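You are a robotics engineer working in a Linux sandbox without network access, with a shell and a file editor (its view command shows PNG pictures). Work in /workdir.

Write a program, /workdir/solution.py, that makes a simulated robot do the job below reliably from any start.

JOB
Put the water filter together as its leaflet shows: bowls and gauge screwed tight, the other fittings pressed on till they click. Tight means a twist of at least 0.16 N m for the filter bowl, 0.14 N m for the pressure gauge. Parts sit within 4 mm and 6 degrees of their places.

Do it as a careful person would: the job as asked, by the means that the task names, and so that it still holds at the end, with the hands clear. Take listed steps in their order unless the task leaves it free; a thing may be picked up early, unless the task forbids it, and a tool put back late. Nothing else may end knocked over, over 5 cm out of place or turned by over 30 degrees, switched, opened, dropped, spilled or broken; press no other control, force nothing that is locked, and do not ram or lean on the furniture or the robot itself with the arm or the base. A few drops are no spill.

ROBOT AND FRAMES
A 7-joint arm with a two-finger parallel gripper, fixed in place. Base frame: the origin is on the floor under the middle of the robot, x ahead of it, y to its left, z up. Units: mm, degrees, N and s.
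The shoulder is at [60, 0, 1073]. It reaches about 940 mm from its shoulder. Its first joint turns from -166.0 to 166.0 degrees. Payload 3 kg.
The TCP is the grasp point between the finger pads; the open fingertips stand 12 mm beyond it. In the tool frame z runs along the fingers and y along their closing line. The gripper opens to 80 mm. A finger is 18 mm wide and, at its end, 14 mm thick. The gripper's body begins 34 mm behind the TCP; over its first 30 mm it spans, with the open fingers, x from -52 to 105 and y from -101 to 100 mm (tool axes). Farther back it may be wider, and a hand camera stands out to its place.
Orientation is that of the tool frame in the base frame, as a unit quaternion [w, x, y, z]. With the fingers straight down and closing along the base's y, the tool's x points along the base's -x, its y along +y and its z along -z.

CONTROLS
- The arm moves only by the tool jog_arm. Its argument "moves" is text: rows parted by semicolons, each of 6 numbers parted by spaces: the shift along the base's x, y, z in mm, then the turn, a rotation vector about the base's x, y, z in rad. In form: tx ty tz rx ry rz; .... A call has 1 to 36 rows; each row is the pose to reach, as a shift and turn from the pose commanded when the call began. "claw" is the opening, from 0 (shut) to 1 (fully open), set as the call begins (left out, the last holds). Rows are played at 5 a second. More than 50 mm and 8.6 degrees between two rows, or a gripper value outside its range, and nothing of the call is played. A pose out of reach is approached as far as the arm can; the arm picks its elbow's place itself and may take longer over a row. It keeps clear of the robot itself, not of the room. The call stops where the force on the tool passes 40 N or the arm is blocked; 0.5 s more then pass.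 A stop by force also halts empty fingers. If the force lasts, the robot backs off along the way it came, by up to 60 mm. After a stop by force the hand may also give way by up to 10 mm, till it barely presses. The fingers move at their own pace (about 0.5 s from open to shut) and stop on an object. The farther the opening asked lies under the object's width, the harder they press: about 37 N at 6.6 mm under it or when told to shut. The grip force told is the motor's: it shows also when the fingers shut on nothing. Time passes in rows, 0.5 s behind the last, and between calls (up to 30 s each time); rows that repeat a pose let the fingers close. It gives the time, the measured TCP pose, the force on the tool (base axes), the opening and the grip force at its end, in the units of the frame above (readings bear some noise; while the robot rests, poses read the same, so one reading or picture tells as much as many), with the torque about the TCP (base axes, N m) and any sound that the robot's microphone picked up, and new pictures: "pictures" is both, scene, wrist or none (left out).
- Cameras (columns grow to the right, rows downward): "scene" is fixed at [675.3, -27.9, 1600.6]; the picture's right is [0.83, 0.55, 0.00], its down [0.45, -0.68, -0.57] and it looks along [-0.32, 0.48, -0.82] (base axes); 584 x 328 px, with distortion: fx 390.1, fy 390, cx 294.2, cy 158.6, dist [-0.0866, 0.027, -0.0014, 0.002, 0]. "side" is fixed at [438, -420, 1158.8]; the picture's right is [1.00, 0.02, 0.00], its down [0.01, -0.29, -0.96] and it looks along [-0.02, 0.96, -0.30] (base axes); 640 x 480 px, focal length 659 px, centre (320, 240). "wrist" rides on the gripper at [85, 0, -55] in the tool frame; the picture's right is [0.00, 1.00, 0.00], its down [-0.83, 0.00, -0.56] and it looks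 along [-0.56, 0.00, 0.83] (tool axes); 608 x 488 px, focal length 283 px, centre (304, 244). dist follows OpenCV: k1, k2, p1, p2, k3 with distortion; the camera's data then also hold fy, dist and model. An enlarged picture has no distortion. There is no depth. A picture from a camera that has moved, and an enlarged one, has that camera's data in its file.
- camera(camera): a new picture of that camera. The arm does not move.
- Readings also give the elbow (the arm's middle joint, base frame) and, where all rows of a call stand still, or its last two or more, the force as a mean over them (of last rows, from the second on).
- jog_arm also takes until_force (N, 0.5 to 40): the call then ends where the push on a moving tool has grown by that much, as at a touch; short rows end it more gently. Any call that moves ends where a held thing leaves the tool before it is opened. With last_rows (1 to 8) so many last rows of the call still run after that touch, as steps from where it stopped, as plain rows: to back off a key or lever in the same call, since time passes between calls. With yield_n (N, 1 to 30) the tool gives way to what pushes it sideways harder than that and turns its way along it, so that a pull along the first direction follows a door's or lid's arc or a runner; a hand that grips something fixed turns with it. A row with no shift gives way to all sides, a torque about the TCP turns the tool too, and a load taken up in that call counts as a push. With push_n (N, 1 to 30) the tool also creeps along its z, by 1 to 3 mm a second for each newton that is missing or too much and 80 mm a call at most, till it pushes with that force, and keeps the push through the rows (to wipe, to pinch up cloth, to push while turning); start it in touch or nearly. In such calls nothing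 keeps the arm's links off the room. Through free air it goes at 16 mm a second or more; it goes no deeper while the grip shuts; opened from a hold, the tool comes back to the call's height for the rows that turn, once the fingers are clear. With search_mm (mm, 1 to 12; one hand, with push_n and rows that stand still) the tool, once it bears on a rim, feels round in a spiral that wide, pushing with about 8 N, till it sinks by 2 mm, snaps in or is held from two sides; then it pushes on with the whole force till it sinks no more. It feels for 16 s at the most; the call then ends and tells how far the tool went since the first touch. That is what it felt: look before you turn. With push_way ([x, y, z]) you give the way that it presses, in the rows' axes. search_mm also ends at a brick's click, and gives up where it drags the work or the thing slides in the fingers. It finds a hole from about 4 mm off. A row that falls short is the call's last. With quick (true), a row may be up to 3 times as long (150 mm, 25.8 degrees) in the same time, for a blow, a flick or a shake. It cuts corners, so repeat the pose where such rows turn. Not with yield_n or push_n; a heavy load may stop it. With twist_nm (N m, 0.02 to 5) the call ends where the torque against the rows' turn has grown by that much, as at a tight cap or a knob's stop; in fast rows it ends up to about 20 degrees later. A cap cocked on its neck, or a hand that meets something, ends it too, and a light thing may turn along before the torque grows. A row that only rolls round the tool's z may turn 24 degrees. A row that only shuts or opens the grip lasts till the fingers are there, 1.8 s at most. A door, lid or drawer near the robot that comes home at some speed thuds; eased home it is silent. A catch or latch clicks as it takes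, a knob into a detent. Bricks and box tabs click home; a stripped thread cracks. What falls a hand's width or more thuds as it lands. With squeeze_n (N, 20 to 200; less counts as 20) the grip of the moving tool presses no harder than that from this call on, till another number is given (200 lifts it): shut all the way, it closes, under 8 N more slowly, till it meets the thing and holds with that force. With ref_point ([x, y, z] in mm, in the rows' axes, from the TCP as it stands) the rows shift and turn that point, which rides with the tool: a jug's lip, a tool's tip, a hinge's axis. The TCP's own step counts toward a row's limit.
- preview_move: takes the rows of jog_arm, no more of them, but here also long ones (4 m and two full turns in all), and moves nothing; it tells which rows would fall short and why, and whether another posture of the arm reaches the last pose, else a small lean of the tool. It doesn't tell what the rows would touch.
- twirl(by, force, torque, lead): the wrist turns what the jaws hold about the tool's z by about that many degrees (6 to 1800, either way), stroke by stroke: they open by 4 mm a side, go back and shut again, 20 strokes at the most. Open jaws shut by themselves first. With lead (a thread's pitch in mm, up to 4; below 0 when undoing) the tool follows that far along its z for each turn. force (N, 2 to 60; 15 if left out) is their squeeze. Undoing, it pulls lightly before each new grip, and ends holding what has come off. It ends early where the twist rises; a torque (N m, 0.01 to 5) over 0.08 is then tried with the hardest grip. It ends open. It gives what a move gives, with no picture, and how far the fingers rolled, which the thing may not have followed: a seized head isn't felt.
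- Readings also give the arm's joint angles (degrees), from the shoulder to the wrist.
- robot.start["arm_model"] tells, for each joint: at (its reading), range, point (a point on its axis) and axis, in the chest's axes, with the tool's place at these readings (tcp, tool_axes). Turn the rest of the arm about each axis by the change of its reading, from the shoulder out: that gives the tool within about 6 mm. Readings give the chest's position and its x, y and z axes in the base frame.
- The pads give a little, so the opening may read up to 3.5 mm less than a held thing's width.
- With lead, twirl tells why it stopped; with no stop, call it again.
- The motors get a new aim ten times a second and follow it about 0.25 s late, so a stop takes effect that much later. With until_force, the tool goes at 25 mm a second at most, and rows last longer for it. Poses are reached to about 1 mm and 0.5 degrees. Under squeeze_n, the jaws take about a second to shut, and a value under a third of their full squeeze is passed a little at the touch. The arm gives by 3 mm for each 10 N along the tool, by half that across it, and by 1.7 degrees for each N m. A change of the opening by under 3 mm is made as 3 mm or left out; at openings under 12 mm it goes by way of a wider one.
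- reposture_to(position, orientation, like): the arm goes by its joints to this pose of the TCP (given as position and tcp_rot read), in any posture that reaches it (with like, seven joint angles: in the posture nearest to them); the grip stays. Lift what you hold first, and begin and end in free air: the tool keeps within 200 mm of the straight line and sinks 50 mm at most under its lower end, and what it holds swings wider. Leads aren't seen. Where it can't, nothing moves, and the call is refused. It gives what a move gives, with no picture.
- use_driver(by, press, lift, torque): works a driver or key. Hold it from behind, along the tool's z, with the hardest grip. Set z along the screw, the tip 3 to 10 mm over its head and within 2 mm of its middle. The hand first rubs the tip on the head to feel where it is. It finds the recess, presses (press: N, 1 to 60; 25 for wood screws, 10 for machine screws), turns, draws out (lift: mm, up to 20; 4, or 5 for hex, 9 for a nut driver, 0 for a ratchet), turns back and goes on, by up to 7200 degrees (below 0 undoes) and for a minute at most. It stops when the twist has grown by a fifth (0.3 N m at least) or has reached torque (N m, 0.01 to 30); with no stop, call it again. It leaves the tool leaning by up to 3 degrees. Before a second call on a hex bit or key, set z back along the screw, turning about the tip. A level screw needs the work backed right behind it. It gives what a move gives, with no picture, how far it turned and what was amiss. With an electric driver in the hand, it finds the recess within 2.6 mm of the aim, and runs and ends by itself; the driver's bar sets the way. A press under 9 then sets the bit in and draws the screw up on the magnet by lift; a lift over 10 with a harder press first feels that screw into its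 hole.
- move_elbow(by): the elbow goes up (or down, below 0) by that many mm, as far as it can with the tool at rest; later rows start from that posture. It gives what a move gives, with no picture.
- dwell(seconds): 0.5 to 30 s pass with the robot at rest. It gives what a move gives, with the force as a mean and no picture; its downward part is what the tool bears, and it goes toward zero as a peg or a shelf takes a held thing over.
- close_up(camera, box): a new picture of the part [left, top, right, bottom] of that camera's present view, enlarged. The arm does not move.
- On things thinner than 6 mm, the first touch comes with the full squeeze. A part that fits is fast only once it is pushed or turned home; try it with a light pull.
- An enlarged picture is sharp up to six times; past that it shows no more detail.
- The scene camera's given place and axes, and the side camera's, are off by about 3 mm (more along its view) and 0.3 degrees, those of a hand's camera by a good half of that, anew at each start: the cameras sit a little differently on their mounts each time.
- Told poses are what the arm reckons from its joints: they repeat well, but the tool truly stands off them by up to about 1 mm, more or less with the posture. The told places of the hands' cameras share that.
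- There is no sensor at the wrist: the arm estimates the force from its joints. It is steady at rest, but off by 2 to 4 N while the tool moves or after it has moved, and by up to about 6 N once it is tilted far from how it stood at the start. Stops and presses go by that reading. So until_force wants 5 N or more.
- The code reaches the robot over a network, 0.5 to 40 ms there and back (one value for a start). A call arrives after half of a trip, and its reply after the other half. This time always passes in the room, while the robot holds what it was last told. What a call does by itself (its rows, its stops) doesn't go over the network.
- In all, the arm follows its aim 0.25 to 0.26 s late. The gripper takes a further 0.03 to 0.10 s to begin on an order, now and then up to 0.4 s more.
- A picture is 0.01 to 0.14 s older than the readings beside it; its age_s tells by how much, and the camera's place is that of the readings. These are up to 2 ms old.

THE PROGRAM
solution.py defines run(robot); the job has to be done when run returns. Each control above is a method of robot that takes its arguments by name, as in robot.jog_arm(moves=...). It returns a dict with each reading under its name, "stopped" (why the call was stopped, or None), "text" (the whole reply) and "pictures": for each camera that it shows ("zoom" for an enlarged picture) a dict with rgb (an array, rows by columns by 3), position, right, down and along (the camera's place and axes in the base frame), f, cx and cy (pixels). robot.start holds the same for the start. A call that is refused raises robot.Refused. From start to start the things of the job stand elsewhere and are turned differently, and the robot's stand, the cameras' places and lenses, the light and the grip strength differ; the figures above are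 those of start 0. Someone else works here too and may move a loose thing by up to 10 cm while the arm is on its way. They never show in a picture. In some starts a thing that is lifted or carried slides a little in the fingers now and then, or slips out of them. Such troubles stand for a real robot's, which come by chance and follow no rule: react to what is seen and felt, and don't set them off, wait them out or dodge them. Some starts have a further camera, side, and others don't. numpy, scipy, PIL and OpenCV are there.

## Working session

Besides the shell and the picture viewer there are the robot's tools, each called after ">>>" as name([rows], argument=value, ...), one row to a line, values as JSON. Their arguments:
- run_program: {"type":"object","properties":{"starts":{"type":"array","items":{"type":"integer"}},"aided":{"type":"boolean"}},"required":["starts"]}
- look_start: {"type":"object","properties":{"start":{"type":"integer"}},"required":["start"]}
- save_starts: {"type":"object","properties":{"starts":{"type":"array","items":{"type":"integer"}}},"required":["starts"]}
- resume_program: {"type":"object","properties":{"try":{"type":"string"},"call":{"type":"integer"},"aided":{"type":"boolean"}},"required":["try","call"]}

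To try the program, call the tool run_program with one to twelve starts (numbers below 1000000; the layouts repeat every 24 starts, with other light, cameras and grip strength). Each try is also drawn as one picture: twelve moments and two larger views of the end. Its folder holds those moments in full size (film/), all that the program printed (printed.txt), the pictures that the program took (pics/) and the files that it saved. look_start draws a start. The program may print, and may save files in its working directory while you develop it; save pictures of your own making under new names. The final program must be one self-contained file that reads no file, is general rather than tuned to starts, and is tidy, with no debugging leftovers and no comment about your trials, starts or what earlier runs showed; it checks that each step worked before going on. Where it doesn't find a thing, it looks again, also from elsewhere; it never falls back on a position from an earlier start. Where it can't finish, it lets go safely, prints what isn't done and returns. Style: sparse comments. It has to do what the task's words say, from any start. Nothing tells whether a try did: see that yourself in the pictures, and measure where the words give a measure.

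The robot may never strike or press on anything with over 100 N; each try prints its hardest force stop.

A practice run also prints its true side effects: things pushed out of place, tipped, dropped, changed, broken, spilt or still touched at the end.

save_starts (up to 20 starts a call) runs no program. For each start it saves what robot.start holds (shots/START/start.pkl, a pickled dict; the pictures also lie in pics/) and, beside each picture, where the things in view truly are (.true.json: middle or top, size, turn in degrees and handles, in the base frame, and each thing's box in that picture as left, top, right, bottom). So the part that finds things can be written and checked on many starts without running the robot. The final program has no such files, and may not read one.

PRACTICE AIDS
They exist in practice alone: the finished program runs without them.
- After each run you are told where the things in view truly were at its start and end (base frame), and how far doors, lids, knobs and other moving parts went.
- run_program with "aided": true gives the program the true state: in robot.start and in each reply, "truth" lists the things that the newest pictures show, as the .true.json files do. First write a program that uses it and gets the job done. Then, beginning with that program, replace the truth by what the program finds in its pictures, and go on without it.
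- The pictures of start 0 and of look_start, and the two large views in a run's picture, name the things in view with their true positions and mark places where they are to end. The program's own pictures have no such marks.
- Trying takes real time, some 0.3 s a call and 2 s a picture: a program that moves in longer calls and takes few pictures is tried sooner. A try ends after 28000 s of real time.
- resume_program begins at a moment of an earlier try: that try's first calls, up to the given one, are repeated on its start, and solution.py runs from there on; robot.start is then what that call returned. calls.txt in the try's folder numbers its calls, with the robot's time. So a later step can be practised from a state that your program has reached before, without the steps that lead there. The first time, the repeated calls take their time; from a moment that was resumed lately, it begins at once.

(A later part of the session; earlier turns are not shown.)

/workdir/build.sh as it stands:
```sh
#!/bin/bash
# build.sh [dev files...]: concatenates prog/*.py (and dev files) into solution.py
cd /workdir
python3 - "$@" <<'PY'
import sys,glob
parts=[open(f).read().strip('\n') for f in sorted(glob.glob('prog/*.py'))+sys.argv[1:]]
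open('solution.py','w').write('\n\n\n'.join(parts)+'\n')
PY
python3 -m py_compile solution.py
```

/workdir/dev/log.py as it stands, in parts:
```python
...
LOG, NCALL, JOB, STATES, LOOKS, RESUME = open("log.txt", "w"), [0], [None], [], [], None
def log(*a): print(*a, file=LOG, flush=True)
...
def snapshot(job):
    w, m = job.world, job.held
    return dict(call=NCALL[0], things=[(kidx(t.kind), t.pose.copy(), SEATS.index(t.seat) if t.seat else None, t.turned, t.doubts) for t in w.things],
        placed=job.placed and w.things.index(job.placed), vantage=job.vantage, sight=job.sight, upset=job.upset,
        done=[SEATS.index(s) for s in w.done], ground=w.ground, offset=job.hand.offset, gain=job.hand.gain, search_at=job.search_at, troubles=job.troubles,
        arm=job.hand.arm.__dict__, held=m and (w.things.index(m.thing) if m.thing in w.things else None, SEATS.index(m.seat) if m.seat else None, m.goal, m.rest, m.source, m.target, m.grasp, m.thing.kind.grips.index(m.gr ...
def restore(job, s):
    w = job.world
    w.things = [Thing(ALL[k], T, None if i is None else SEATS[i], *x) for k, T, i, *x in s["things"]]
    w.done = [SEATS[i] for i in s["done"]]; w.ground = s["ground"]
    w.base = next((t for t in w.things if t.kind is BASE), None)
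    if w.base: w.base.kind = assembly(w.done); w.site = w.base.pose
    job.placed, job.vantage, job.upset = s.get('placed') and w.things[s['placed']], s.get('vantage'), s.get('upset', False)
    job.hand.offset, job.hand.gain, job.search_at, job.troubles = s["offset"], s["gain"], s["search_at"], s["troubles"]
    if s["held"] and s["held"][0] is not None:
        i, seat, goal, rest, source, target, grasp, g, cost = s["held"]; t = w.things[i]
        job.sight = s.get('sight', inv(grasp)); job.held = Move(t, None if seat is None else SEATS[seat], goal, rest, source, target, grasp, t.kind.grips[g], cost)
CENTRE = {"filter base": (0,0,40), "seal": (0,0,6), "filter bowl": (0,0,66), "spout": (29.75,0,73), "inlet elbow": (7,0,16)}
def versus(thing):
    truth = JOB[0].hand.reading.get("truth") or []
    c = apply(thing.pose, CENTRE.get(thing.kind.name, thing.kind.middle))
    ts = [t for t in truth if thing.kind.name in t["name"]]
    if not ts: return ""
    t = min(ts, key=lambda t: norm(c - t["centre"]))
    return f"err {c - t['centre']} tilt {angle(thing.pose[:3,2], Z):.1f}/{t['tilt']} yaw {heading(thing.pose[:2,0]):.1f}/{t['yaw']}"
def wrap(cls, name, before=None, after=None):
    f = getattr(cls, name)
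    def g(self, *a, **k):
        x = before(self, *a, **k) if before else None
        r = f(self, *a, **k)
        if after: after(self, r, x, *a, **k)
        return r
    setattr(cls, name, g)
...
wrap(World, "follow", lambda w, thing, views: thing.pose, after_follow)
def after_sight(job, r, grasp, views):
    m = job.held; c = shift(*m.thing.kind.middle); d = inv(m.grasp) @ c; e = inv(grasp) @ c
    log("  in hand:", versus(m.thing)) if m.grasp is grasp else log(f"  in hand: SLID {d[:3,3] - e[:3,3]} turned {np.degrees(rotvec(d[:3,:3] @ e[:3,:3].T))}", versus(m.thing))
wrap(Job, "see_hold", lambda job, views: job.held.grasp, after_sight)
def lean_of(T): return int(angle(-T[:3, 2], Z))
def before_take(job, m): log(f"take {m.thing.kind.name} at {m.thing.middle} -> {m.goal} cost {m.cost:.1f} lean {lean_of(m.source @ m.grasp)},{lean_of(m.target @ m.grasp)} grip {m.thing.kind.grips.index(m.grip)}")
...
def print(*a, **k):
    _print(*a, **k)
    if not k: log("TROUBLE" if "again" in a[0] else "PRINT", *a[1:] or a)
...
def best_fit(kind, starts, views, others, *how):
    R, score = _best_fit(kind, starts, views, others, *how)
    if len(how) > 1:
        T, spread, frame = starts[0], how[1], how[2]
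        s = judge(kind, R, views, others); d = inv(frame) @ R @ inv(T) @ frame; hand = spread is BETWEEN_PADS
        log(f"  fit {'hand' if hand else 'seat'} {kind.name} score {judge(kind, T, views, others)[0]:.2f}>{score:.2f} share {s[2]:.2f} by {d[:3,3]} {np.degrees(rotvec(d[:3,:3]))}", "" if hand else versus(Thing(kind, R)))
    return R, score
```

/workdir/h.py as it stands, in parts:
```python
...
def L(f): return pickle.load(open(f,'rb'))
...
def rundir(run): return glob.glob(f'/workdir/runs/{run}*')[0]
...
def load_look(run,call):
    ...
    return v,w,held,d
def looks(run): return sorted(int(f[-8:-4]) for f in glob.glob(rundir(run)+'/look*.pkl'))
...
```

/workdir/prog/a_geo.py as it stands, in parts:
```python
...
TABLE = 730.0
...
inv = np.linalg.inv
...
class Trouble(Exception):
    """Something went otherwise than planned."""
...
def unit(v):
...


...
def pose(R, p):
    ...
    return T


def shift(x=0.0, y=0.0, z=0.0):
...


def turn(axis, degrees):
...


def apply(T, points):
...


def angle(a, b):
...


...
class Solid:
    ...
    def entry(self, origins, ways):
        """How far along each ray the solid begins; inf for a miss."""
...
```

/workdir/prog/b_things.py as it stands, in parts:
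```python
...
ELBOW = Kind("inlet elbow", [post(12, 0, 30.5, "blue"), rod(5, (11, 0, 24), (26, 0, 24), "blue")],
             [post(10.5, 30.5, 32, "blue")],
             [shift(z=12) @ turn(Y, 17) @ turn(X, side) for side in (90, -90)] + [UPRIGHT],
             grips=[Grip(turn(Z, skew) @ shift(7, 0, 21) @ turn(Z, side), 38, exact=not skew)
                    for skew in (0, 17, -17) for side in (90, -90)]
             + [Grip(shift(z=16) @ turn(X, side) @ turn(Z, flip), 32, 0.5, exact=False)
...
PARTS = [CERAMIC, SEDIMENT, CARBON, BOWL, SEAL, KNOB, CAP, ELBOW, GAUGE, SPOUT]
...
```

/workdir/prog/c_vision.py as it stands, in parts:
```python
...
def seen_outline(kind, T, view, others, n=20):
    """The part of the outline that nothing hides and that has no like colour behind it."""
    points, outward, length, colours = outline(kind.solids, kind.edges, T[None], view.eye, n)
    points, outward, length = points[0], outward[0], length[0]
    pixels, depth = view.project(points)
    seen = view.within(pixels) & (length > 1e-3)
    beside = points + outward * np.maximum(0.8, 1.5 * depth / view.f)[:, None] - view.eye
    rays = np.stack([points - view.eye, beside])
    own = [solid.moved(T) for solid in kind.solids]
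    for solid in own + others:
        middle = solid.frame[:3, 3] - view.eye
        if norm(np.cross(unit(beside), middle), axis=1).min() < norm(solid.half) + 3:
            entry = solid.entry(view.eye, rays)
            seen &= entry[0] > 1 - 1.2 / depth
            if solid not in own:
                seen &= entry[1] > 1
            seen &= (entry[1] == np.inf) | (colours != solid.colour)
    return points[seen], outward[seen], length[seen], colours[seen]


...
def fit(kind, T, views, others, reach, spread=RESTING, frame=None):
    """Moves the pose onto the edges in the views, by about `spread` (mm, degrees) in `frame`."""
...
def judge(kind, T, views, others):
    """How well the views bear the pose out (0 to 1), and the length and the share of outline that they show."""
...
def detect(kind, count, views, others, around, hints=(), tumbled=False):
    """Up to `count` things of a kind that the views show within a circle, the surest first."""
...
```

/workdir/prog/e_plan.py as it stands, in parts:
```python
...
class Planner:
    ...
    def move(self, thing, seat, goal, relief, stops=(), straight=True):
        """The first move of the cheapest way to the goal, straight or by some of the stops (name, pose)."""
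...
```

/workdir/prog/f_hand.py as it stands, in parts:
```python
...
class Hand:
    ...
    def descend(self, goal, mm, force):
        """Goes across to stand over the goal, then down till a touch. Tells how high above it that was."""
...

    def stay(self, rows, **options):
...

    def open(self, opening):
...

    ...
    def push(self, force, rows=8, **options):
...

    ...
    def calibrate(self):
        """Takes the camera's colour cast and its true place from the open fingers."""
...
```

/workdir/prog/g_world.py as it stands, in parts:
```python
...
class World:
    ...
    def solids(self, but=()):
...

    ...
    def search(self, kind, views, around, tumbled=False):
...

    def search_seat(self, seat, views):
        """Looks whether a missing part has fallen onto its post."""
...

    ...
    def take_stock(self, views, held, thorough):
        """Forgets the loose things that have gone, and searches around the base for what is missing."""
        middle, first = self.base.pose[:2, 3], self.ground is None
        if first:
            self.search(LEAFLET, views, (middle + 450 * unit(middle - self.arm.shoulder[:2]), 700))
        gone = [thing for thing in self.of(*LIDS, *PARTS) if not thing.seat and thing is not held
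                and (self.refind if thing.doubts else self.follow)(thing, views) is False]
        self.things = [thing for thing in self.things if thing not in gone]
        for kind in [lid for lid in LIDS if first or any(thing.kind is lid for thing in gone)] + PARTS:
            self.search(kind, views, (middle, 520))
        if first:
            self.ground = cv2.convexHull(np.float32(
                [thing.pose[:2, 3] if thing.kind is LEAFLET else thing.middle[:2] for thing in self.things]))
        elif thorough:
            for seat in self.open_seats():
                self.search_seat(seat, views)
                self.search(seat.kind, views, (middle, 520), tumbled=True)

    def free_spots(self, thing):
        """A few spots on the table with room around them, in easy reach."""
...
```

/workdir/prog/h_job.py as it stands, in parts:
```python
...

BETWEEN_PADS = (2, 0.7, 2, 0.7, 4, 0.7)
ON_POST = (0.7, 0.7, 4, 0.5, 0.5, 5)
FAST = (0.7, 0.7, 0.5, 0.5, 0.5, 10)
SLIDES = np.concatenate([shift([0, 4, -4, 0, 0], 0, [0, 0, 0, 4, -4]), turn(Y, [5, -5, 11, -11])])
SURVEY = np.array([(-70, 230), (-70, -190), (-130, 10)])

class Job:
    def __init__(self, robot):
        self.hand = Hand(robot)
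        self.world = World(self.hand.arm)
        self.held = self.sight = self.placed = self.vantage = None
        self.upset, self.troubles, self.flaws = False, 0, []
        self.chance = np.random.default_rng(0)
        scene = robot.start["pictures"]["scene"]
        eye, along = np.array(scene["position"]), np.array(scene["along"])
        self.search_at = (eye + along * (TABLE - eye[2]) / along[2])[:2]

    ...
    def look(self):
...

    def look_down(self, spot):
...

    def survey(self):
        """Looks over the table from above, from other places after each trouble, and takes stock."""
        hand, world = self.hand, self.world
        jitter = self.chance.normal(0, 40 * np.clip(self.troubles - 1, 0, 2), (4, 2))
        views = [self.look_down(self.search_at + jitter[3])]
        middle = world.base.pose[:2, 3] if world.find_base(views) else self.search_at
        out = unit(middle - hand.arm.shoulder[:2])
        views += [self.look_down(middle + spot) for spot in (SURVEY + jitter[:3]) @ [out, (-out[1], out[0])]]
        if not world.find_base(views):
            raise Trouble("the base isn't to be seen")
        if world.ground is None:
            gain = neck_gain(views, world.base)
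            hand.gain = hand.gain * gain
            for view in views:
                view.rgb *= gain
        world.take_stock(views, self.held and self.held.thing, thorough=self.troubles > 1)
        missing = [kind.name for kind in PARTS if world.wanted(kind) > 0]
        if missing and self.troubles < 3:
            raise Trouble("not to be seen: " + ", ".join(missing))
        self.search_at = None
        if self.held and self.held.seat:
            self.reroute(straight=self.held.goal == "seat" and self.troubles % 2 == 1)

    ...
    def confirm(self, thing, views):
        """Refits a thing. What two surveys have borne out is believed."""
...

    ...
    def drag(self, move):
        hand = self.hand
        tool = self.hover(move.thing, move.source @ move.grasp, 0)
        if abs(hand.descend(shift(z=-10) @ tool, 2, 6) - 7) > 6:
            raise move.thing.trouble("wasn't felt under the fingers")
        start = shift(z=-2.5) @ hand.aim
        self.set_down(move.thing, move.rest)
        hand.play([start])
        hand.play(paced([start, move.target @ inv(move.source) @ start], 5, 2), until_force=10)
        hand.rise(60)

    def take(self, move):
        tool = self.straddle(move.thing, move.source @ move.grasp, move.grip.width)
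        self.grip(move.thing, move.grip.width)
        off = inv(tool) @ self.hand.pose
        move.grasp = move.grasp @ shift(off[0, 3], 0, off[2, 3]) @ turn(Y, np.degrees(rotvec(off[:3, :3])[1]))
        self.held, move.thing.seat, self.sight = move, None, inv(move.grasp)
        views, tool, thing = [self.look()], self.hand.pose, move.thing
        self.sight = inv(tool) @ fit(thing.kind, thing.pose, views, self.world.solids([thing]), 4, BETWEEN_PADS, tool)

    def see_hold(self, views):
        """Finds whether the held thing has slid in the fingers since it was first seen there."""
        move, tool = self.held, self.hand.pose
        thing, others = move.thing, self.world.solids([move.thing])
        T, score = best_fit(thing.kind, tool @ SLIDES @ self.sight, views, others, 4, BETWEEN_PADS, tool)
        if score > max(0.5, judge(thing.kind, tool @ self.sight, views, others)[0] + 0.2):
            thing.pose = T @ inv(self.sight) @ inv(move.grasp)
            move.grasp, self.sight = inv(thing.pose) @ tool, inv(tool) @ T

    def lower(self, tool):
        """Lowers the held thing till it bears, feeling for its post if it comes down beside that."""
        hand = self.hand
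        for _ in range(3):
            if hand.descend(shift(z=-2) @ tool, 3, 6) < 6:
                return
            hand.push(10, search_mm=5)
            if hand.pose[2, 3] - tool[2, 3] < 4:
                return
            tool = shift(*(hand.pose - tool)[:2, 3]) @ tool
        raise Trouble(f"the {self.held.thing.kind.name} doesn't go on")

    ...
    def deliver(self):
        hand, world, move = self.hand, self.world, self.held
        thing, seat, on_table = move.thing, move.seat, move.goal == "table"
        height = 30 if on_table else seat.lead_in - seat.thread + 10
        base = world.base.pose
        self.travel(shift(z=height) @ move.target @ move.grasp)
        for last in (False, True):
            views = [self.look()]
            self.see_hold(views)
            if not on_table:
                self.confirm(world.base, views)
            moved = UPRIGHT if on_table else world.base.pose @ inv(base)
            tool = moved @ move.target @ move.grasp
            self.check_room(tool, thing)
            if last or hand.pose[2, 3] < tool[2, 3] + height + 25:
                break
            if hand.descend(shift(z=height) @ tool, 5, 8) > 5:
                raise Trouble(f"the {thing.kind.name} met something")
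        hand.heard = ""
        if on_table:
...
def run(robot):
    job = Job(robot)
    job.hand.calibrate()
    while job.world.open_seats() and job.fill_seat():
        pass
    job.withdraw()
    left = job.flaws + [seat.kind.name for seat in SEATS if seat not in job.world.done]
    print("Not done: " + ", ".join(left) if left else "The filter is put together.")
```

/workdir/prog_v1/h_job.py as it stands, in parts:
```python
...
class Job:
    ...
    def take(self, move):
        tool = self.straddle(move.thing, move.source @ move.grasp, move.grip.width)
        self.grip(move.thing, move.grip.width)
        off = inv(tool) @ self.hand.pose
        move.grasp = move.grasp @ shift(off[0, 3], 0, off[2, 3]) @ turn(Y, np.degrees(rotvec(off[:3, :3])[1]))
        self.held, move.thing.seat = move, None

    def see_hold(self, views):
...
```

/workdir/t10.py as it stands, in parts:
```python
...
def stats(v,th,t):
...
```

```bash
cd /workdir && python3 - <<'PY'
def sub(path, old, new, count=1):
    s=open(path).read(); assert s.count(old)>=1, (path, old); open(path,'w').write(s.replace(old,new,count))
p='prog/h_job.py'
s=open(p).read()
a=s.index('    def see_hold'); b=s.index('    def lower')
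s=s[:a]+s[b:]
open(p,'w').write(s)
sub(p,'''        self.held, move.thing.seat, self.sight = move, None, inv(move.grasp)
        views, tool, thing = [self.look()], self.hand.pose, move.thing
        self.sight = inv(tool) @ fit(thing.kind, thing.pose, views, self.world.solids([thing]), 4, BETWEEN_PADS, tool)
''','''        self.held, move.thing.seat = move, None
''')
sub(p,"self.held = self.sight = self.placed","self.held = self.placed")
sub(p,"BETWEEN_PADS = (2, 0.7, 2, 0.7, 4, 0.7)\n","")
sub(p,"SLIDES = np.concatenate([shift([0, 4, -4, 0, 0], 0, [0, 0, 0, 4, -4]), turn(Y, [5, -5, 11, -11])])\n","")
sub(p,'''            views = [self.look()]
            self.see_hold(views)
            if not on_table:
                self.confirm(world.base, views)
''','''            if not on_table:
                self.confirm(world.base, [self.look()])
''')
sub(p,'''        hand = self.hand
        for _ in range(3):
            if hand.descend(shift(z=-2) @ tool, 3, 6) < 6:
                return
            hand.push(10, search_mm=5)
            if hand.pose[2, 3] - tool[2, 3] < 4:
''','''        hand, seat = self.hand, self.held.seat
        for _ in range(3):
            if hand.descend(shift(z=-2) @ tool, 3, 6) < 6:
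                return
            hand.push(10, search_mm=5)
            if hand.pose[2, 3] - tool[2, 3] < (seat.lead_in - seat.thread) / 2:
''')
sub(p,'''        views = [self.look_down(self.search_at + jitter[3])]
''','''        if world.ground is None and not hand.calibrate():
            self.look_down(self.search_at + jitter[3])
            hand.calibrate()
        views = [self.look_down(self.search_at + jitter[3])]
''')
sub(p,"    job.hand.calibrate()\n","")
sub('prog/g_world.py','''                self.search_seat(seat, views)
                self.search(seat.kind, views, (middle, 520), tumbled=True)
''','''                self.search_seat(seat, views)
            for kind in PARTS:
                self.search(kind, views, (middle, 520), tumbled=True)
''')
sub('prog/c_vision.py','''    beside = points + outward * np.maximum(0.8, 1.5 * depth / view.f)[:, None] - view.eye
    rays = np.stack([points - view.eye, beside])
''','''    aside = outward * np.maximum(0.8, 1.5 * depth / view.f)[:, None]
    rays = np.stack([points, points + aside, points - aside]) - view.eye
''')
sub('prog/c_vision.py',"np.cross(unit(beside), middle)","np.cross(unit(rays[1]), middle)")
sub('prog/c_vision.py','''                seen &= entry[1] > 1
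''','''                seen &= (entry[1] > 1) & ((entry[2] == np.inf) | (colours != solid.colour))
''')
d='dev/log.py'
s=open(d).read()
a=s.index('def after_sight'); b=s.index('def lean_of')
s=s[:a]+'wrap(Job, "lower", lambda job, tool: (setattr(job.held.thing, "pose", job.hand.pose @ inv(job.held.grasp)), log("  in hand:", versus(job.held.thing))))\n'+s[b:]
s=s.replace("hand = spread is BETWEEN_PADS","hand = False").replace(" sight=job.sight,","").replace("job.sight = s.get('sight', inv(grasp)); ","")
open(d,'w').write(s)
PY
cat > dev/drop.py <<'EOF'
# provoked drops, development only
DROP_P, _rng = 0.22, [None]
_travel, _play = Job.travel, Hand.play
def travel(job, goal, floor=40):
    if _rng[0] is None: _rng[0] = np.random.default_rng(int(abs(job.hand.offset[0] * 1e6)) % 100000)
    job.hand.drop = bool(job.held and job.held.thing is not job.world.base and job.search_at is None and _rng[0].random() < DROP_P)
    _travel(job, goal, floor)
def play(hand, poses, **options):
    if getattr(hand, "drop", False):
        hand.drop = False
        k = int(min(len(poses) - 1, 2 + _rng[0].exponential(5)))
        _play(hand, poses[:k]); _play(hand, poses[k:k + 2], claw=min(1, (hand.width + 8) / 80)); hand.stay(2); hand.stay(2, claw=0)
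        raise Trouble(f"PROVOKED drop of {JOB[0].held.thing.kind.name} at row {k}/{len(poses)} z {hand.pose[2,3] - TABLE:.0f}")
    return _play(hand, poses, **options)
Job.travel, Hand.play = travel, play
EOF
cat > tmp/x.py <<'EOF'
exec(open('/workdir/h.py').read())
# false elbow in 63, true tumbled elbow in 022_start56
def views_of(run,calls): 
    ds=[load_look(run,c) for c in calls]; return [d[0] for d in ds],ds[-1][1],ds[-1][3]
for run,k in (('028_start63',None),('022_start56',None)):
    ls=looks(run); st=L(rundir(run)+'/states.pkl')
    ls=[c for c in ls if (d:=load_look(run,c)[3]['state'])['search_at'] is not None and c>430]
    for calls in ([ls[i:i+4] for i in (16,20)] if '63' in run else [ls[-4:],ls[-8:-4]]):
        vs,w,d=views_of(run,calls); w.things=[t for t in w.things if t.kind is not ELBOW]
        t0=time.time(); f=detect(ELBOW,1,vs,w.solids(),(w.base.pose[:2,3],520),tumbled=True)
        print(run,calls,f'{time.time()-t0:.0f}s',[(apply(t.pose,(7,0,16)),angle(t.pose[:3,2],Z).round(),np.round(judge(ELBOW,t.pose,vs,w.solids()),2).tolist()) for t in f],[(x['centre'],x['tilt']) for x in d['truth'] or [] if 'elbow' in x['name']],flush=True)
EOF
OMP_NUM_THREADS=1 python3 tmp/x.py
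```

```text
028_start63 [474, 476, 478, 480] 107s [] [([173.0, 103.0, 56.0], 91)]
028_start63 [484, 486, 488, 490] 84s [] [([174.0, 103.0, 56.0], 91)]
022_start56 [549, 551, 553, 555] 112s [(array([198.5, 587. , 740. ]), np.float64(90.0), [0.94, 539.96, 2.63])] [([201.0, 587.0, 740.0], 91)]
022_start56 [540, 542, 544, 546] 107s [(array([198.6, 586.6, 740. ]), np.float64(90.0), [0.88, 434.78, 2.12])] [([201.0, 587.0, 740.0], 91)]
```

```bash
cd /workdir
./build.sh dev/log.py dev/drop.py
```

```text
(no output)
```

>>> run_program(starts=[72,73,77,78,80,81], aided=true)

```text
start 72: the program ran to its end; ended at 1654 s after 709 calls; force stops 0; side effects: none; picture: runs/030_start72/film.png
truly, at the start (base frame, mm): filter base middle [495.0, 502.0, 770.0], turned -45.0 degrees; cartridge seal middle [585.0, 605.0, 736.0], turned -55.0 degrees; sediment cartridge middle [394.0, 775.0, 777.0], turned -69.0 degrees; cartridge seal middle [317.0, 581.0, 736.0], turned 133.0 degrees; carbon cartridge middle [296.0, 528.0, 777.0], turned 125.0 degrees; cartridge seal middle [647.0, 545.0, 736.0], turned -104.0 degrees; ceramic cartridge middle [221.0, 416.0, 777.0], turned -95.0 degrees; filter bowl middle [731.0, 458.0, 758.0], turned 122.0 degrees; filter bowl middle [666.0, 370.0, 758.0], turned -35.0 degrees; filter bowl middle [554.0, 288.0, 758.0], turned 130.0 degrees; inlet elbow middle [349.0, 373.0, 740.0], turned -155.0 degrees; pressure gauge middle [392.0, 426.0, 744.0], turned 144.0 degrees; drain cap middle [107.0, 531.0, 740.0], turned -15.0 degrees; tap knob middle [147.0, 607.0, 742.0], turned -176.0 degrees; filter spout middle [491.0, 215.0, 815.0], turned -31.0 degrees; jar lid middle [173.0, 683.0, 738.0], turned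 45.0 degrees
truly, at the end (base frame, mm): filter base middle [490.0, 498.0, 770.0], turned -43.0 degrees; cartridge seal middle [446.0, 575.0, 784.0], turned 131.0 degrees; sediment cartridge middle [446.0, 575.0, 837.0], turned -113.0 degrees; cartridge seal middle [508.0, 517.0, 784.0], turned 65.0 degrees; carbon cartridge middle [508.0, 518.0, 837.0], turned -174.0 degrees; cartridge seal middle [570.0, 459.0, 784.0], turned -32.0 degrees; ceramic cartridge middle [570.0, 460.0, 837.0], turned -154.0 degrees; filter bowl middle [570.0, 459.0, 828.0], turned 88.0 degrees; filter bowl middle [508.0, 517.0, 828.0], turned 77.0 degrees; filter bowl middle [446.0, 575.0, 828.0], turned -43.0 degrees; inlet elbow middle [381.0, 543.0, 778.0], turned -44.0 degrees; pressure gauge middle [424.0, 503.0, 776.0], turned 145.0 degrees; drain cap middle [462.0, 468.0, 772.0], turned -162.0 degrees; tap knob middle [500.0, 432.0, 774.0], turned 51.0 degrees; filter spout middle [491.0, 213.0, 815.0], turned -31.0 degrees; spout holder middle [488.0, 216.0, 743.0], turned -31.0 degrees
Looking again: the seal wasn't caught
Looking again: PROVOKED drop of seal at row 17/41 z 87
Looking again: stopped in row 4: the held thing left the tool; the commanded pose is now the measured one
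Looking again: PROVOKED drop of seal at row 4/13 z 87
Looking again: PROVOKED drop of filter bowl at row 2/26 z 129
Looking again: PROVOKED drop of filter bowl at row 9/22 z 179
Looking again: the filter bowl doesn't fit between the fingers
Looking again: PROVOKED drop of filter bowl at row 19/25 z 310
Looking again: PROVOKED drop of filter bowl at row 17/25 z 255
Looking again: PROVOKED drop of filter bowl at row 10/25 z 228
Looking again: the arm fell short
Looking again: the arm fell short
Looking again: the arm fell short
Looking again: the arm fell short
Looking again: the arm fell short
Looking again: the arm fell short
Looking again: the arm fell short
Looking again: the arm fell short
Looking again: the arm fell short
Looking again: the arm fell short
Looking again: the arm fell short
Looking again: the arm fell short
Not done: spout

start 73: the program ran to its end; ended at 1388 s after 600 calls; force stops 0; side effects: none; picture: runs/030_start73/film.png
truly, at the start (base frame, mm): filter base middle [692.0, 75.0, 770.0], turned -95.0 degrees; cartridge seal middle [479.0, 76.0, 736.0], turned 45.0 degrees; sediment cartridge middle [523.0, 202.0, 777.0], turned -62.0 degrees; cartridge seal middle [456.0, -3.0, 736.0], turned 44.0 degrees; carbon cartridge middle [864.0, 100.0, 777.0], turned -23.0 degrees; cartridge seal middle [557.0, 132.0, 736.0], turned -165.0 degrees; ceramic cartridge middle [865.0, 342.0, 777.0], turned 100.0 degrees; filter bowl middle [821.0, -139.0, 758.0], turned 32.0 degrees; filter bowl middle [705.0, -120.0, 796.0], turned 0.0 degrees; filter bowl middle [614.0, -134.0, 758.0], turned 134.0 degrees; inlet elbow middle [687.0, 393.0, 740.0], turned -101.0 degrees; pressure gauge middle [601.0, 334.0, 744.0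], turned -41.0 degrees; drain cap middle [641.0, 248.0, 740.0], turned -148.0 degrees; tap knob middle [554.0, 39.0, 742.0], turned 66.0 degrees; filter spout middle [503.0, -109.0, 815.0], turned -102.0 degrees; jar lid middle [605.0, 461.0, 738.0], turned 0.0 degrees
truly, at the end (base frame, mm): filter base middle [685.0, 74.0, 770.0], turned -95.0 degrees; cartridge seal middle [718.0, 156.0, 784.0], turned 166.0 degrees; sediment cartridge middle [718.0, 156.0, 837.0], turned 68.0 degrees; cartridge seal middle [704.0, -13.0, 784.0], turned -171.0 degrees; carbon cartridge middle [712.0, 71.0, 837.0], turned -87.0 degrees; cartridge seal middle [711.0, 71.0, 784.0], turned -16.0 degrees; ceramic cartridge middle [704.0, -13.0, 837.0], turned -158.0 degrees; filter bowl middle [704.0, -13.0, 828.0], turned -41.0 degrees; filter bowl middle [711.0, 72.0, 828.0], turned -34.0 degrees; filter bowl middle [718.0, 156.0, 828.0], turned -150.0 degrees; inlet elbow middle [653.0, 188.0, 778.0], turned -95.0 degrees; pressure gauge middle [648.0, 129.0, 776.0], turned 119.0 degrees; drain cap middle [643.0, 78.0, 772.0], turned -108.0 degrees; tap knob middle [639.0, 26.0, 774.0], turned 31.0 degrees; filter spout middle [632.0, -55.0, 836.0], turned -94.0 degrees; spout holder middle [504.0, -106.0, 743.0], turned -102.0 degrees
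Looking again: the seal isn't where it was
Looking again: PROVOKED drop of sediment cartridge at row 5/35 z 123
Looking again: PROVOKED drop of ceramic cartridge at row 11/25 z 151
Looking again: PROVOKED drop of filter bowl at row 9/23 z 196
The filter is put together.

start 77: the program ran to its end; ended at 1193 s after 509 calls; force stops 1, the hardest at 40 N; side effects: none; picture: runs/030_start77/film.png
truly, at the start (base frame, mm): filter base middle [460.0, 467.0, 770.0], turned -45.0 degrees; cartridge seal middle [568.0, 321.0, 736.0], turned 131.0 degrees; sediment cartridge middle [273.0, 557.0, 777.0], turned 111.0 degrees; cartridge seal middle [443.0, 661.0, 736.0], turned 34.0 degrees; carbon cartridge middle [352.0, 606.0, 777.0], turned 45.0 degrees; cartridge seal middle [296.0, 666.0, 736.0], turned 46.0 degrees; ceramic cartridge middle [337.0, 800.0, 777.0], turned 70.0 degrees; filter bowl middle [718.0, 348.0, 758.0], turned -123.0 degrees; filter bowl middle [630.0, 481.0, 758.0], turned -76.0 degrees; filter bowl middle [333.0, 269.0, 758.0], turned -21.0 degrees; inlet elbow middle [206.0, 422.0, 740.0], turned -146.0 degrees; pressure gauge middle [295.0, 391.0, 744.0], turned 72.0 degrees; drain cap middle [165.0, 548.0, 740.0], turned 169.0 degrees; tap knob middle [220.0, 620.0, 742.0], turned 35.0 degrees; filter spout middle [459.0, 198.0, 815.0], turned -43.0 degrees; jar lid middle [137.0, 648.0, 738.0], turned 45.0 degrees
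truly, at the end (base frame, mm): filter base middle [460.0, 464.0, 770.0], turned -44.0 degrees; cartridge seal middle [478.0, 483.0, 784.0], turned 87.0 degrees; sediment cartridge middle [417.0, 542.0, 837.0], turned 81.0 degrees; cartridge seal middle [418.0, 542.0, 784.0], turned 119.0 degrees; carbon cartridge middle [477.0, 483.0, 837.0], turned 121.0 degrees; cartridge seal middle [538.0, 424.0, 784.0], turned -48.0 degrees; ceramic cartridge middle [538.0, 424.0, 837.0], turned -170.0 degrees; filter bowl middle [417.0, 542.0, 828.0], turned 125.0 degrees; filter bowl middle [478.0, 483.0, 828.0], turned -24.0 degrees; filter bowl middle [539.0, 424.0, 828.0], turned -4.0 degrees; inlet elbow middle [351.0, 512.0, 778.0], turned -43.0 degrees; pressure gauge middle [393.0, 471.0, 776.0], turned -64.0 degrees; drain cap middle [430.0, 434.0, 772.0], turned -10.0 degrees; tap knob middle [468.0, 398.0, 774.0], turned -161.0 degrees; filter spout middle [528.0, 343.0, 836.0], turned -39.0 degrees; spout holder middle [457.0, 200.0, 743.0], turned -43.0 degrees
Looking again: stopped in row 1: the force on the tool passed its limit at 40 N (the readings are from after the stop); the commanded pose is now the measured one
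Looking again: the drain cap isn't where it was
The filter is put together.

start 78: the program ran to its end; ended at 1507 s after 678 calls; force stops 1, the hardest at 40 N; side effects: none; picture: runs/030_start78/film.png
truly, at the start (base frame, mm): filter base middle [495.0, 361.0, 770.0], turned -45.0 degrees; cartridge seal middle [349.0, 154.0, 736.0], turned 124.0 degrees; sediment cartridge middle [534.0, 475.0, 777.0], turned -158.0 degrees; cartridge seal middle [431.0, 674.0, 736.0], turned -121.0 degrees; carbon cartridge middle [464.0, 559.0, 777.0], turned -64.0 degrees; cartridge seal middle [286.0, 278.0, 736.0], turned 14.0 degrees; ceramic cartridge middle [299.0, 346.0, 777.0], turned -132.0 degrees; filter bowl middle [679.0, 242.0, 758.0], turned 148.0 degrees; filter bowl middle [392.0, 288.0, 758.0], turned 123.0 degrees; filter bowl middle [644.0, 105.0, 758.0], turned 89.0 degrees; inlet elbow middle [189.0, 416.0, 740.0], turned -66.0 degrees; pressure gauge middle [385.0, 549.0, 744.0], turned 92.0 degrees; drain cap middle [568.0, 202.0, 740.0], turned -176.0 degrees; tap knob middle [366.0, 479.0, 742.0], turned 134.0 degrees; filter spout middle [485.0, 113.0, 815.0], turned -46.0 degrees; spout holder middle [483.0, 116.0, 743.0], turned -46.0 degrees
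truly, at the end (base frame, mm): filter base middle [493.0, 356.0, 770.0], turned -45.0 degrees; cartridge seal middle [511.0, 374.0, 784.0], turned -130.0 degrees; sediment cartridge middle [451.0, 434.0, 837.0], turned -3.0 degrees; cartridge seal middle [451.0, 434.0, 784.0], turned -45.0 degrees; carbon cartridge middle [510.0, 374.0, 837.0], turned 71.0 degrees; cartridge seal middle [571.0, 314.0, 784.0], turned -168.0 degrees; ceramic cartridge middle [570.0, 314.0, 837.0], turned 17.0 degrees; filter bowl middle [451.0, 434.0, 828.0], turned 7.0 degrees; filter bowl middle [571.0, 314.0, 828.0], turned 24.0 degrees; filter bowl middle [511.0, 374.0, 828.0], turned 22.0 degrees; inlet elbow middle [384.0, 404.0, 778.0], turned -43.0 degrees; pressure gauge middle [426.0, 363.0, 776.0], turned 153.0 degrees; drain cap middle [463.0, 326.0, 772.0], turned 95.0 degrees; tap knob middle [500.0, 289.0, 774.0], turned 149.0 degrees; filter spout middle [557.0, 232.0, 836.0], turned -45.0 degrees; spout holder middle [483.0, 116.0, 743.0], turned -46.0 degrees
Looking again: PROVOKED drop of seal at row 3/19 z 82
Looking again: PROVOKED drop of seal at row 3/19 z 80
Looking again: PROVOKED drop of sediment cartridge at row 4/11 z 162
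Looking again: stopped in row 1: the force on the tool passed its limit at 40 N (the readings are from after the stop); the commanded pose is now the measured one
Looking again: PROVOKED drop of tap knob at row 2/17 z 97
The filter is put together.

start 80: the program ran to its end; ended at 2017 s after 826 calls; force stops 0; side effects: none; picture: runs/030_start80/film.png
truly, at the start (base frame, mm): filter base middle [495.0, 431.0, 770.0], turned -45.0 degrees; cartridge seal middle [347.0, 325.0, 736.0], turned 142.0 degrees; sediment cartridge middle [330.0, 417.0, 777.0], turned 13.0 degrees; cartridge seal middle [546.0, 605.0, 736.0], turned -145.0 degrees; carbon cartridge middle [575.0, 537.0, 777.0], turned 173.0 degrees; cartridge seal middle [671.0, 328.0, 736.0], turned 155.0 degrees; ceramic cartridge middle [235.0, 425.0, 777.0], turned -48.0 degrees; filter bowl middle [664.0, 451.0, 758.0], turned 107.0 degrees; filter bowl middle [410.0, 267.0, 758.0], turned -172.0 degrees; filter bowl middle [601.0, 238.0, 758.0], turned 21.0 degrees; inlet elbow middle [350.0, 521.0, 740.0], turned 71.0 degrees; pressure gauge middle [213.0, 498.0, 744.0], turned 62.0 degrees; drain cap middle [172.0, 416.0, 740.0], turned -100.0 degrees; tap knob middle [263.0, 313.0, 742.0], turned 111.0 degrees; filter spout middle [489.0, 169.0, 815.0], turned -45.0 degrees; jar lid middle [173.0, 612.0, 738.0], turned 45.0 degrees
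truly, at the end (base frame, mm): filter base middle [490.0, 427.0, 770.0], turned -47.0 degrees; cartridge seal middle [509.0, 444.0, 784.0], turned 35.0 degrees; sediment cartridge middle [451.0, 506.0, 837.0], turned 72.0 degrees; cartridge seal middle [567.0, 383.0, 784.0], turned 174.0 degrees; carbon cartridge middle [509.0, 444.0, 837.0], turned 172.0 degrees; cartridge seal middle [451.0, 506.0, 784.0], turned -146.0 degrees; ceramic cartridge middle [567.0, 382.0, 837.0], turned 178.0 degrees; filter bowl middle [568.0, 382.0, 828.0], turned 123.0 degrees; filter bowl middle [451.0, 506.0, 828.0], turned -76.0 degrees; filter bowl middle [509.0, 444.0, 828.0], turned 89.0 degrees; inlet elbow middle [384.0, 479.0, 778.0], turned -46.0 degrees; pressure gauge middle [424.0, 436.0, 776.0], turned -150.0 degrees; drain cap middle [460.0, 398.0, 772.0], turned 109.0 degrees; tap knob middle [495.0, 360.0, 774.0], turned -55.0 degrees; filter spout middle [567.0, 179.0, 739.0], turned -100.0 degrees; spout holder middle [485.0, 171.0, 743.0], turned -44.0 degrees
Looking again: the arm fell short
Looking again: PROVOKED drop of filter bowl at row 2/16 z 142
Looking again: PROVOKED drop of filter bowl at row 5/36 z 82
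Looking again: PROVOKED drop of inlet elbow at row 8/25 z 68
Looking again: PROVOKED drop of inlet elbow at row 8/25 z 71
Looking again: the inlet elbow doesn't go on
Looking again: the inlet elbow doesn't go on
Looking again: the inlet elbow met something
Looking again: the inlet elbow met something
Looking again: stopped in row 4: the held thing left the tool; the commanded pose is now the measured one
Looking again: PROVOKED drop of spout at row 3/8 z 173
Looking again: no way to fit the spout
Looking again: no way to fit the spout
Looking again: no way to fit the spout
Looking again: no way to fit the spout
Looking again: no way to fit the spout
Looking again: no way to fit the spout
Looking again: no way to fit the spout
Looking again: no way to fit the spout
Looking again: no way to fit the spout
Looking again: no way to fit the spout
Not done: spout

start 81: the program ran to its end; ended at 1745 s after 685 calls; force stops 1, the hardest at 40 N; side effects: none; picture: runs/030_start81/film.png
truly, at the start (base frame, mm): filter base middle [332.0, 502.0, 770.0], turned -42.0 degrees; cartridge seal middle [294.0, 802.0, 736.0], turned -138.0 degrees; sediment cartridge middle [211.0, 362.0, 777.0], turned 145.0 degrees; cartridge seal middle [229.0, 640.0, 736.0], turned 6.0 degrees; carbon cartridge middle [285.0, 709.0, 777.0], turned 121.0 degrees; cartridge seal middle [351.0, 328.0, 736.0], turned 163.0 degrees; ceramic cartridge middle [179.0, 483.0, 777.0], turned 175.0 degrees; filter bowl middle [575.0, 435.0, 758.0], turned 104.0 degrees; filter bowl middle [381.0, 643.0, 758.0], turned 119.0 degrees; filter bowl middle [463.0, 304.0, 758.0], turned 62.0 degrees; inlet elbow middle [143.0, 392.0, 740.0], turned 145.0 degrees; pressure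 gauge middle [134.0, 692.0, 744.0], turned 178.0 degrees; drain cap middle [477.0, 545.0, 740.0], turned 89.0 degrees; tap knob middle [128.0, 551.0, 742.0], turned 34.0 degrees; filter spout middle [332.0, 220.0, 815.0], turned -53.0 degrees; spout holder middle [330.0, 223.0, 743.0], turned -53.0 degrees
truly, at the end (base frame, mm): filter base middle [169.0, 419.0, 769.0], turned 51.0 degrees; cartridge seal middle [149.0, 435.0, 783.0], turned -147.0 degrees; sediment cartridge middle [94.0, 370.0, 835.0], turned 127.0 degrees; cartridge seal middle [202.0, 501.0, 784.0], turned 3.0 degrees; carbon cartridge middle [149.0, 435.0, 836.0], turned -67.0 degrees; cartridge seal middle [95.0, 370.0, 782.0], turned -73.0 degrees; ceramic cartridge middle [171.0, 616.0, 749.0], turned 58.0 degrees; filter bowl middle [202.0, 501.0, 828.0], turned 34.0 degrees; filter bowl middle [94.0, 370.0, 826.0], turned -123.0 degrees; filter bowl middle [148.0, 435.0, 827.0], turned 133.0 degrees; inlet elbow middle [-1.0, 487.0, 740.0], turned 41.0 degrees; pressure gauge middle [168.0, 352.0, 775.0], turned 168.0 degrees; drain cap middle [201.0, 393.0, 771.0], turned 141.0 degrees; tap knob middle [234.0, 433.0, 774.0], turned -80.0 degrees; filter spout middle [332.0, 219.0, 815.0], turned -55.0 degrees
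Looking again: PROVOKED drop of seal at row 2/11 z 86
Looking again: PROVOKED drop of seal at row 4/21 z 98
Looking again: PROVOKED drop of carbon cartridge at row 3/43 z 144
Looking again: PROVOKED drop of filter bowl at row 20/33 z 252
Looking again: not to be seen: filter bowl
Looking again: not to be seen: filter bowl
Looking again: PROVOKED drop of filter bowl at row 4/28 z 75
Looking again: not to be seen: filter bowl
Looking again: the filter bowl doesn't go on
Looking again: the base isn't to be seen
Looking again: stopped in row 2: the held thing left the tool; the commanded pose is now the measured one
Looking again: PROVOKED drop of filter bowl at row 10/16 z 72
Looking again: the filter base isn't where it was
Looking again: stopped in row 1: the force on the tool passed its limit at 40 N (the readings are from after the stop); the commanded pose is now the measured one
Looking again: no way to fit the inlet elbow
Looking again: no way to fit the inlet elbow
Looking again: no way to fit the inlet elbow
Looking again: the arm fell short
Looking again: the arm fell short
Looking again: the arm fell short
Looking again: the arm fell short
Looking again: the arm fell short
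Looking again: the arm fell short
Looking again: the arm fell short
Looking again: the arm fell short
Not done: inlet elbow, spout
```

```bash
cd /workdir && cat > tr.sh <<'EOF'
#!/bin/bash
# tr.sh RUN PATTERN BEFORE AFTER [NTH]: the log around the nth line that matches
f=$(ls /workdir/runs/$1*/log.txt | head -1); n=$(grep -n "$2" $f | sed -n "${5:-1}p" | cut -d: -f1)
sed -n "$((n-$3)),$((n+$4))p" $f | sed 's/np.float64//g; s/  */ /g; s/ -0\. / 0 /g; s/ 0\. / 0 /g; s/the commanded.*//; s/the force on the tool changed by as much as was asked/TOUCH/; s/stopped in //; s/ t[0-9.]* n/ n/; s/until_force/uf/; s/pictures.: .wrist/pic/; s/follow filter base/base/' | tr -d "'," | cut -c1-${W:-135}
EOF
chmod +x tr.sh; ./tr.sh 030_start72 "fell short" 7 9; echo; ./tr.sh 030_start80 "fell short" 6 4; echo; ./tr.sh 030_start81 "fell short" 6 6; echo;  ./tr.sh 030_start77 "TROUBLE.*40 N" 6 3; echo; ./tr.sh 030_start78 "TROUBLE.*40 N" 6 3; grep -c . runs/030_start72/calls.txt; tail -3 runs/030_start72/calls.txt | cut -c1-300
```

```text
 #669 n2 {pic} p[379.6 542.0 844.7] F[0.8 -1.7 -0.2] Tz0.14 w48.5 q3 21.7 
 base True score 0.62 share 0.26 moved [ 0.3 0 0 ] 0.0 err [1.1 1.1 0 ] tilt 0.0/0 yaw -43.0/-43.0
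 fit seat inlet elbow score 0.86>0.87 share 0.31 by [0.5 0.5 0.7] [-0.2 0.3 -2.3] err [-0.4 1.2 0.6] tilt 0.3/0 yaw 134.8/-44.0
[97] call 669 cpu 238
take spout at [491.2 212.5 814.4] -> seat cost 0.1 lean 77 grip 0
 #670 n1 {claw: 0.26} p[379.6 542.0 844.7] F[0.9 -1.6 -0.4] Tz0.14 w20.3 q3 21.7 
 #671 n18 {} p[503.4 438.4 938.4] F[0.0 -1.3 0.3] Tz-0.09 w20.3 q3 43.3 
TROUBLE the arm fell short
[98] call 671 cpu 238
 #672 n3 {} p[503.3 438.3 938.0] F[0.1 -1.3 0.4] Tz-0.07 w20.3 q3 43.3 
 #673 n1 {claw: 0.38} p[503.2 438.3 938.0] F[0.4 0.0 -0.1] Tz-0.03 w30.4 q3 43.0 
 #674 n3 {} p[503.2 438.4 940.3] F[1.4 -0.1 0.6] Tz0.02 w30.4 q3 43.2 
TROUBLE the arm fell short
[99] call 674 cpu 238
 #675 n3 {} p[503.1 438.4 940.1] F[1.4 -0.1 0.6] Tz0.02 w30.4 q3 43.2 
 #676 n1 {claw: 0.51} p[503.1 438.4 940.1] F[1.5 -0.1 0.6] Tz0.03 w40.5 q3 43.2 
 #677 n3 {} p[503.2 438.4 941.6] F[3.1 -2.9 0.9] Tz0.2 w40.5 q3 43.6 

 base True score 0.80 share 0.61 moved [-0.8 -0.1 0 ] 0.0 err [-0.6 0.7 0 ] tilt 0.0/0 yaw -44.5/-45.0
 in hand: err [ 0.2 0.9 -0.1] tilt 0.2/0 yaw 30.9/171.0
 #44 n20 {uf: 6} p[573.8 390.6 823.8] F[-1.4 1.1 -0.7] Tz0.17 w28.1 q3 -22.0 row 12: TOUCH; 
 #45 n8 {push_n: 10 search_mm: 5} p[569.0 384.4 796.4] F[9.1 -5.6 10.0] Tz0.06 w28.8 q3 -18.4 
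 #46 n1 {claw: 0.5} p[569.1 384.7 796.5] F[0.8 -0.7 0.7] Tz0.1 w39.6 q3 -18.3 
 #47 n3 {} p[562.7 387.3 851.1] F[-0.7 1.8 -1.1] Tz-0.14 w39.6 q3 -19.9 
TROUBLE the arm fell short
[9] call 47 cpu 73
 #48 n3 {} p[563.1 386.9 850.6] F[-1.0 1.9 -1.1] Tz-0.12 w39.6 q3 -19.9 
 #49 n1 {claw: 0.62} p[563.0 386.9 850.6] F[-0.9 1.8 -1.1] Tz-0.14 w49.7 q3 -19.9 
 #50 n3 {} p[563.6 386.6 900.6] F[0.3 -0.3 -0.7] Tz-0.16 w49.7 q3 -21.3 

[97] call 657 cpu 615
survey
 #658 n21 {} p[-91.7 382.3 1096.7] F[1.6 0.5 0.8] Tz0.09 w69.9 q3 127.0 
 #659 n2 {pic} p[-91.5 382.6 1096.9] F[1.6 1.2 1.5] Tz0.09 w69.9 q3 127.0 
 base True score 0.73 share 0.26 moved [ 0.2 -0.8 0 ] 0.0 err [-1.6 1. 1. ] tilt 0.0/1 yaw 50.7/51.0
 #660 n20 {} p[-153.6 303.6 1096.4] F[0.0 -1.0 1.6] Tz-0.1 w69.9 q3 127.1 
TROUBLE the arm fell short
[98] call 660 cpu 615
 #661 n3 {} p[-153.5 303.9 1096.5] F[0.0 -1.3 1.7] Tz-0.1 w69.9 q3 127.1 
 #662 n1 {claw: 1.0} p[-153.5 303.9 1096.5] F[0.0 -1.3 1.6] Tz-0.11 w79.8 q3 127.1 
[99] call 662 cpu 615
survey
 #663 n20 {} p[-153.5 303.9 1096.5] F[-0.1 -1.3 1.7] Tz-0.11 w79.8 q3 127.1 

 #329 n8 {} p[394.0 472.8 787.4] F[0.0 -1.0 0.1] Tz0.09 w40.5 q3 9.6 
 #330 n4 {claw: 0 squeeze_n: 200} p[393.9 472.9 787.5] F[0.1 -0.5 0.6] Tz0.09 w29.6 q3 9.6 
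 #331 n7 {twist_nm: 0.45} p[392.9 474.0 787.2] F[-1.0 0.5 -0.9] Tz0.2 w29.6 q3 -23.3 
 #332 n1 {claw: (0.5)} p[393.0 474.0 787.2] F[-0.1 0.8 -1.1] Tz0.22 w39.8 q3 -23.3 
 #333 n8 {} p[393.3 473.5 787.7] F[0.2 -0.6 0.8] Tz0.13 w39.8 q3 8.7 
 #334 n4 {claw: 0 squeeze_n: 200} p[393.6 472.3 787.9] F[-0.6 -3.9 1.2] Tz0.16 w29.2 q3 9.2 row 1: the force on the tool passed its lim
TROUBLE row 1: the force on the tool passed its limit at 40 N (the readings are from after the stop); 
[40] call 334 cpu 115
 #335 n3 {} p[393.8 472.8 787.6] F[-0.6 -0.7 1.0] Tz0.24 w29.6 q3 9.2 
 #336 n1 {claw: 0.49} p[393.8 472.7 787.6] F[-0.4 -0.9 0.9] Tz0.25 w39.4 q3 9.2 

 #493 n4 {} p[426.4 362.8 786.9] F[1.3 -4.0 1.0] Tz0.05 w39.6 q3 11.6 
 #494 n4 {claw: 0 squeeze_n: 200} p[426.5 362.5 786.9] F[1.3 -6.9 0.8] Tz0.01 w29.5 q3 12.4 
 #495 n4 {twist_nm: 0.45} p[425.9 363.1 786.7] F[2.5 -5.7 2.3] Tz0.13 w29.5 q3 -9.1 
 #496 n1 {claw: (0.5)} p[426.1 364.2 787.0] F[0.7 -3.0 1.4] Tz0.05 w39.6 q3 -9.1 
 #497 n4 {} p[425.8 363.5 787.0] F[1.0 -3.2 2.1] Tz0.05 w39.6 q3 11.5 
 #498 n4 {claw: 0 squeeze_n: 200} p[426.1 362.8 787.1] F[0.2 -2.5 2.5] Tz0.12 w39.2 q3 11.6 row 1: the force on the tool passed its lim
TROUBLE row 1: the force on the tool passed its limit at 40 N (the readings are from after the stop); 
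[58] call 498 cpu 157
 #499 n3 {} p[426.1 362.8 787.1] F[0.8 -2.9 2.5] Tz0.1 w29.9 q3 11.6 
 #500 n1 {claw: 0.5} p[426.0 362.8 787.1] F[0.1 -2.6 2.5] Tz0.09 w40.0 q3 11.6 
709
707 1652.2 s jog_arm
708 1652.9 s jog_arm
709 1653.6 s jog_arm
```

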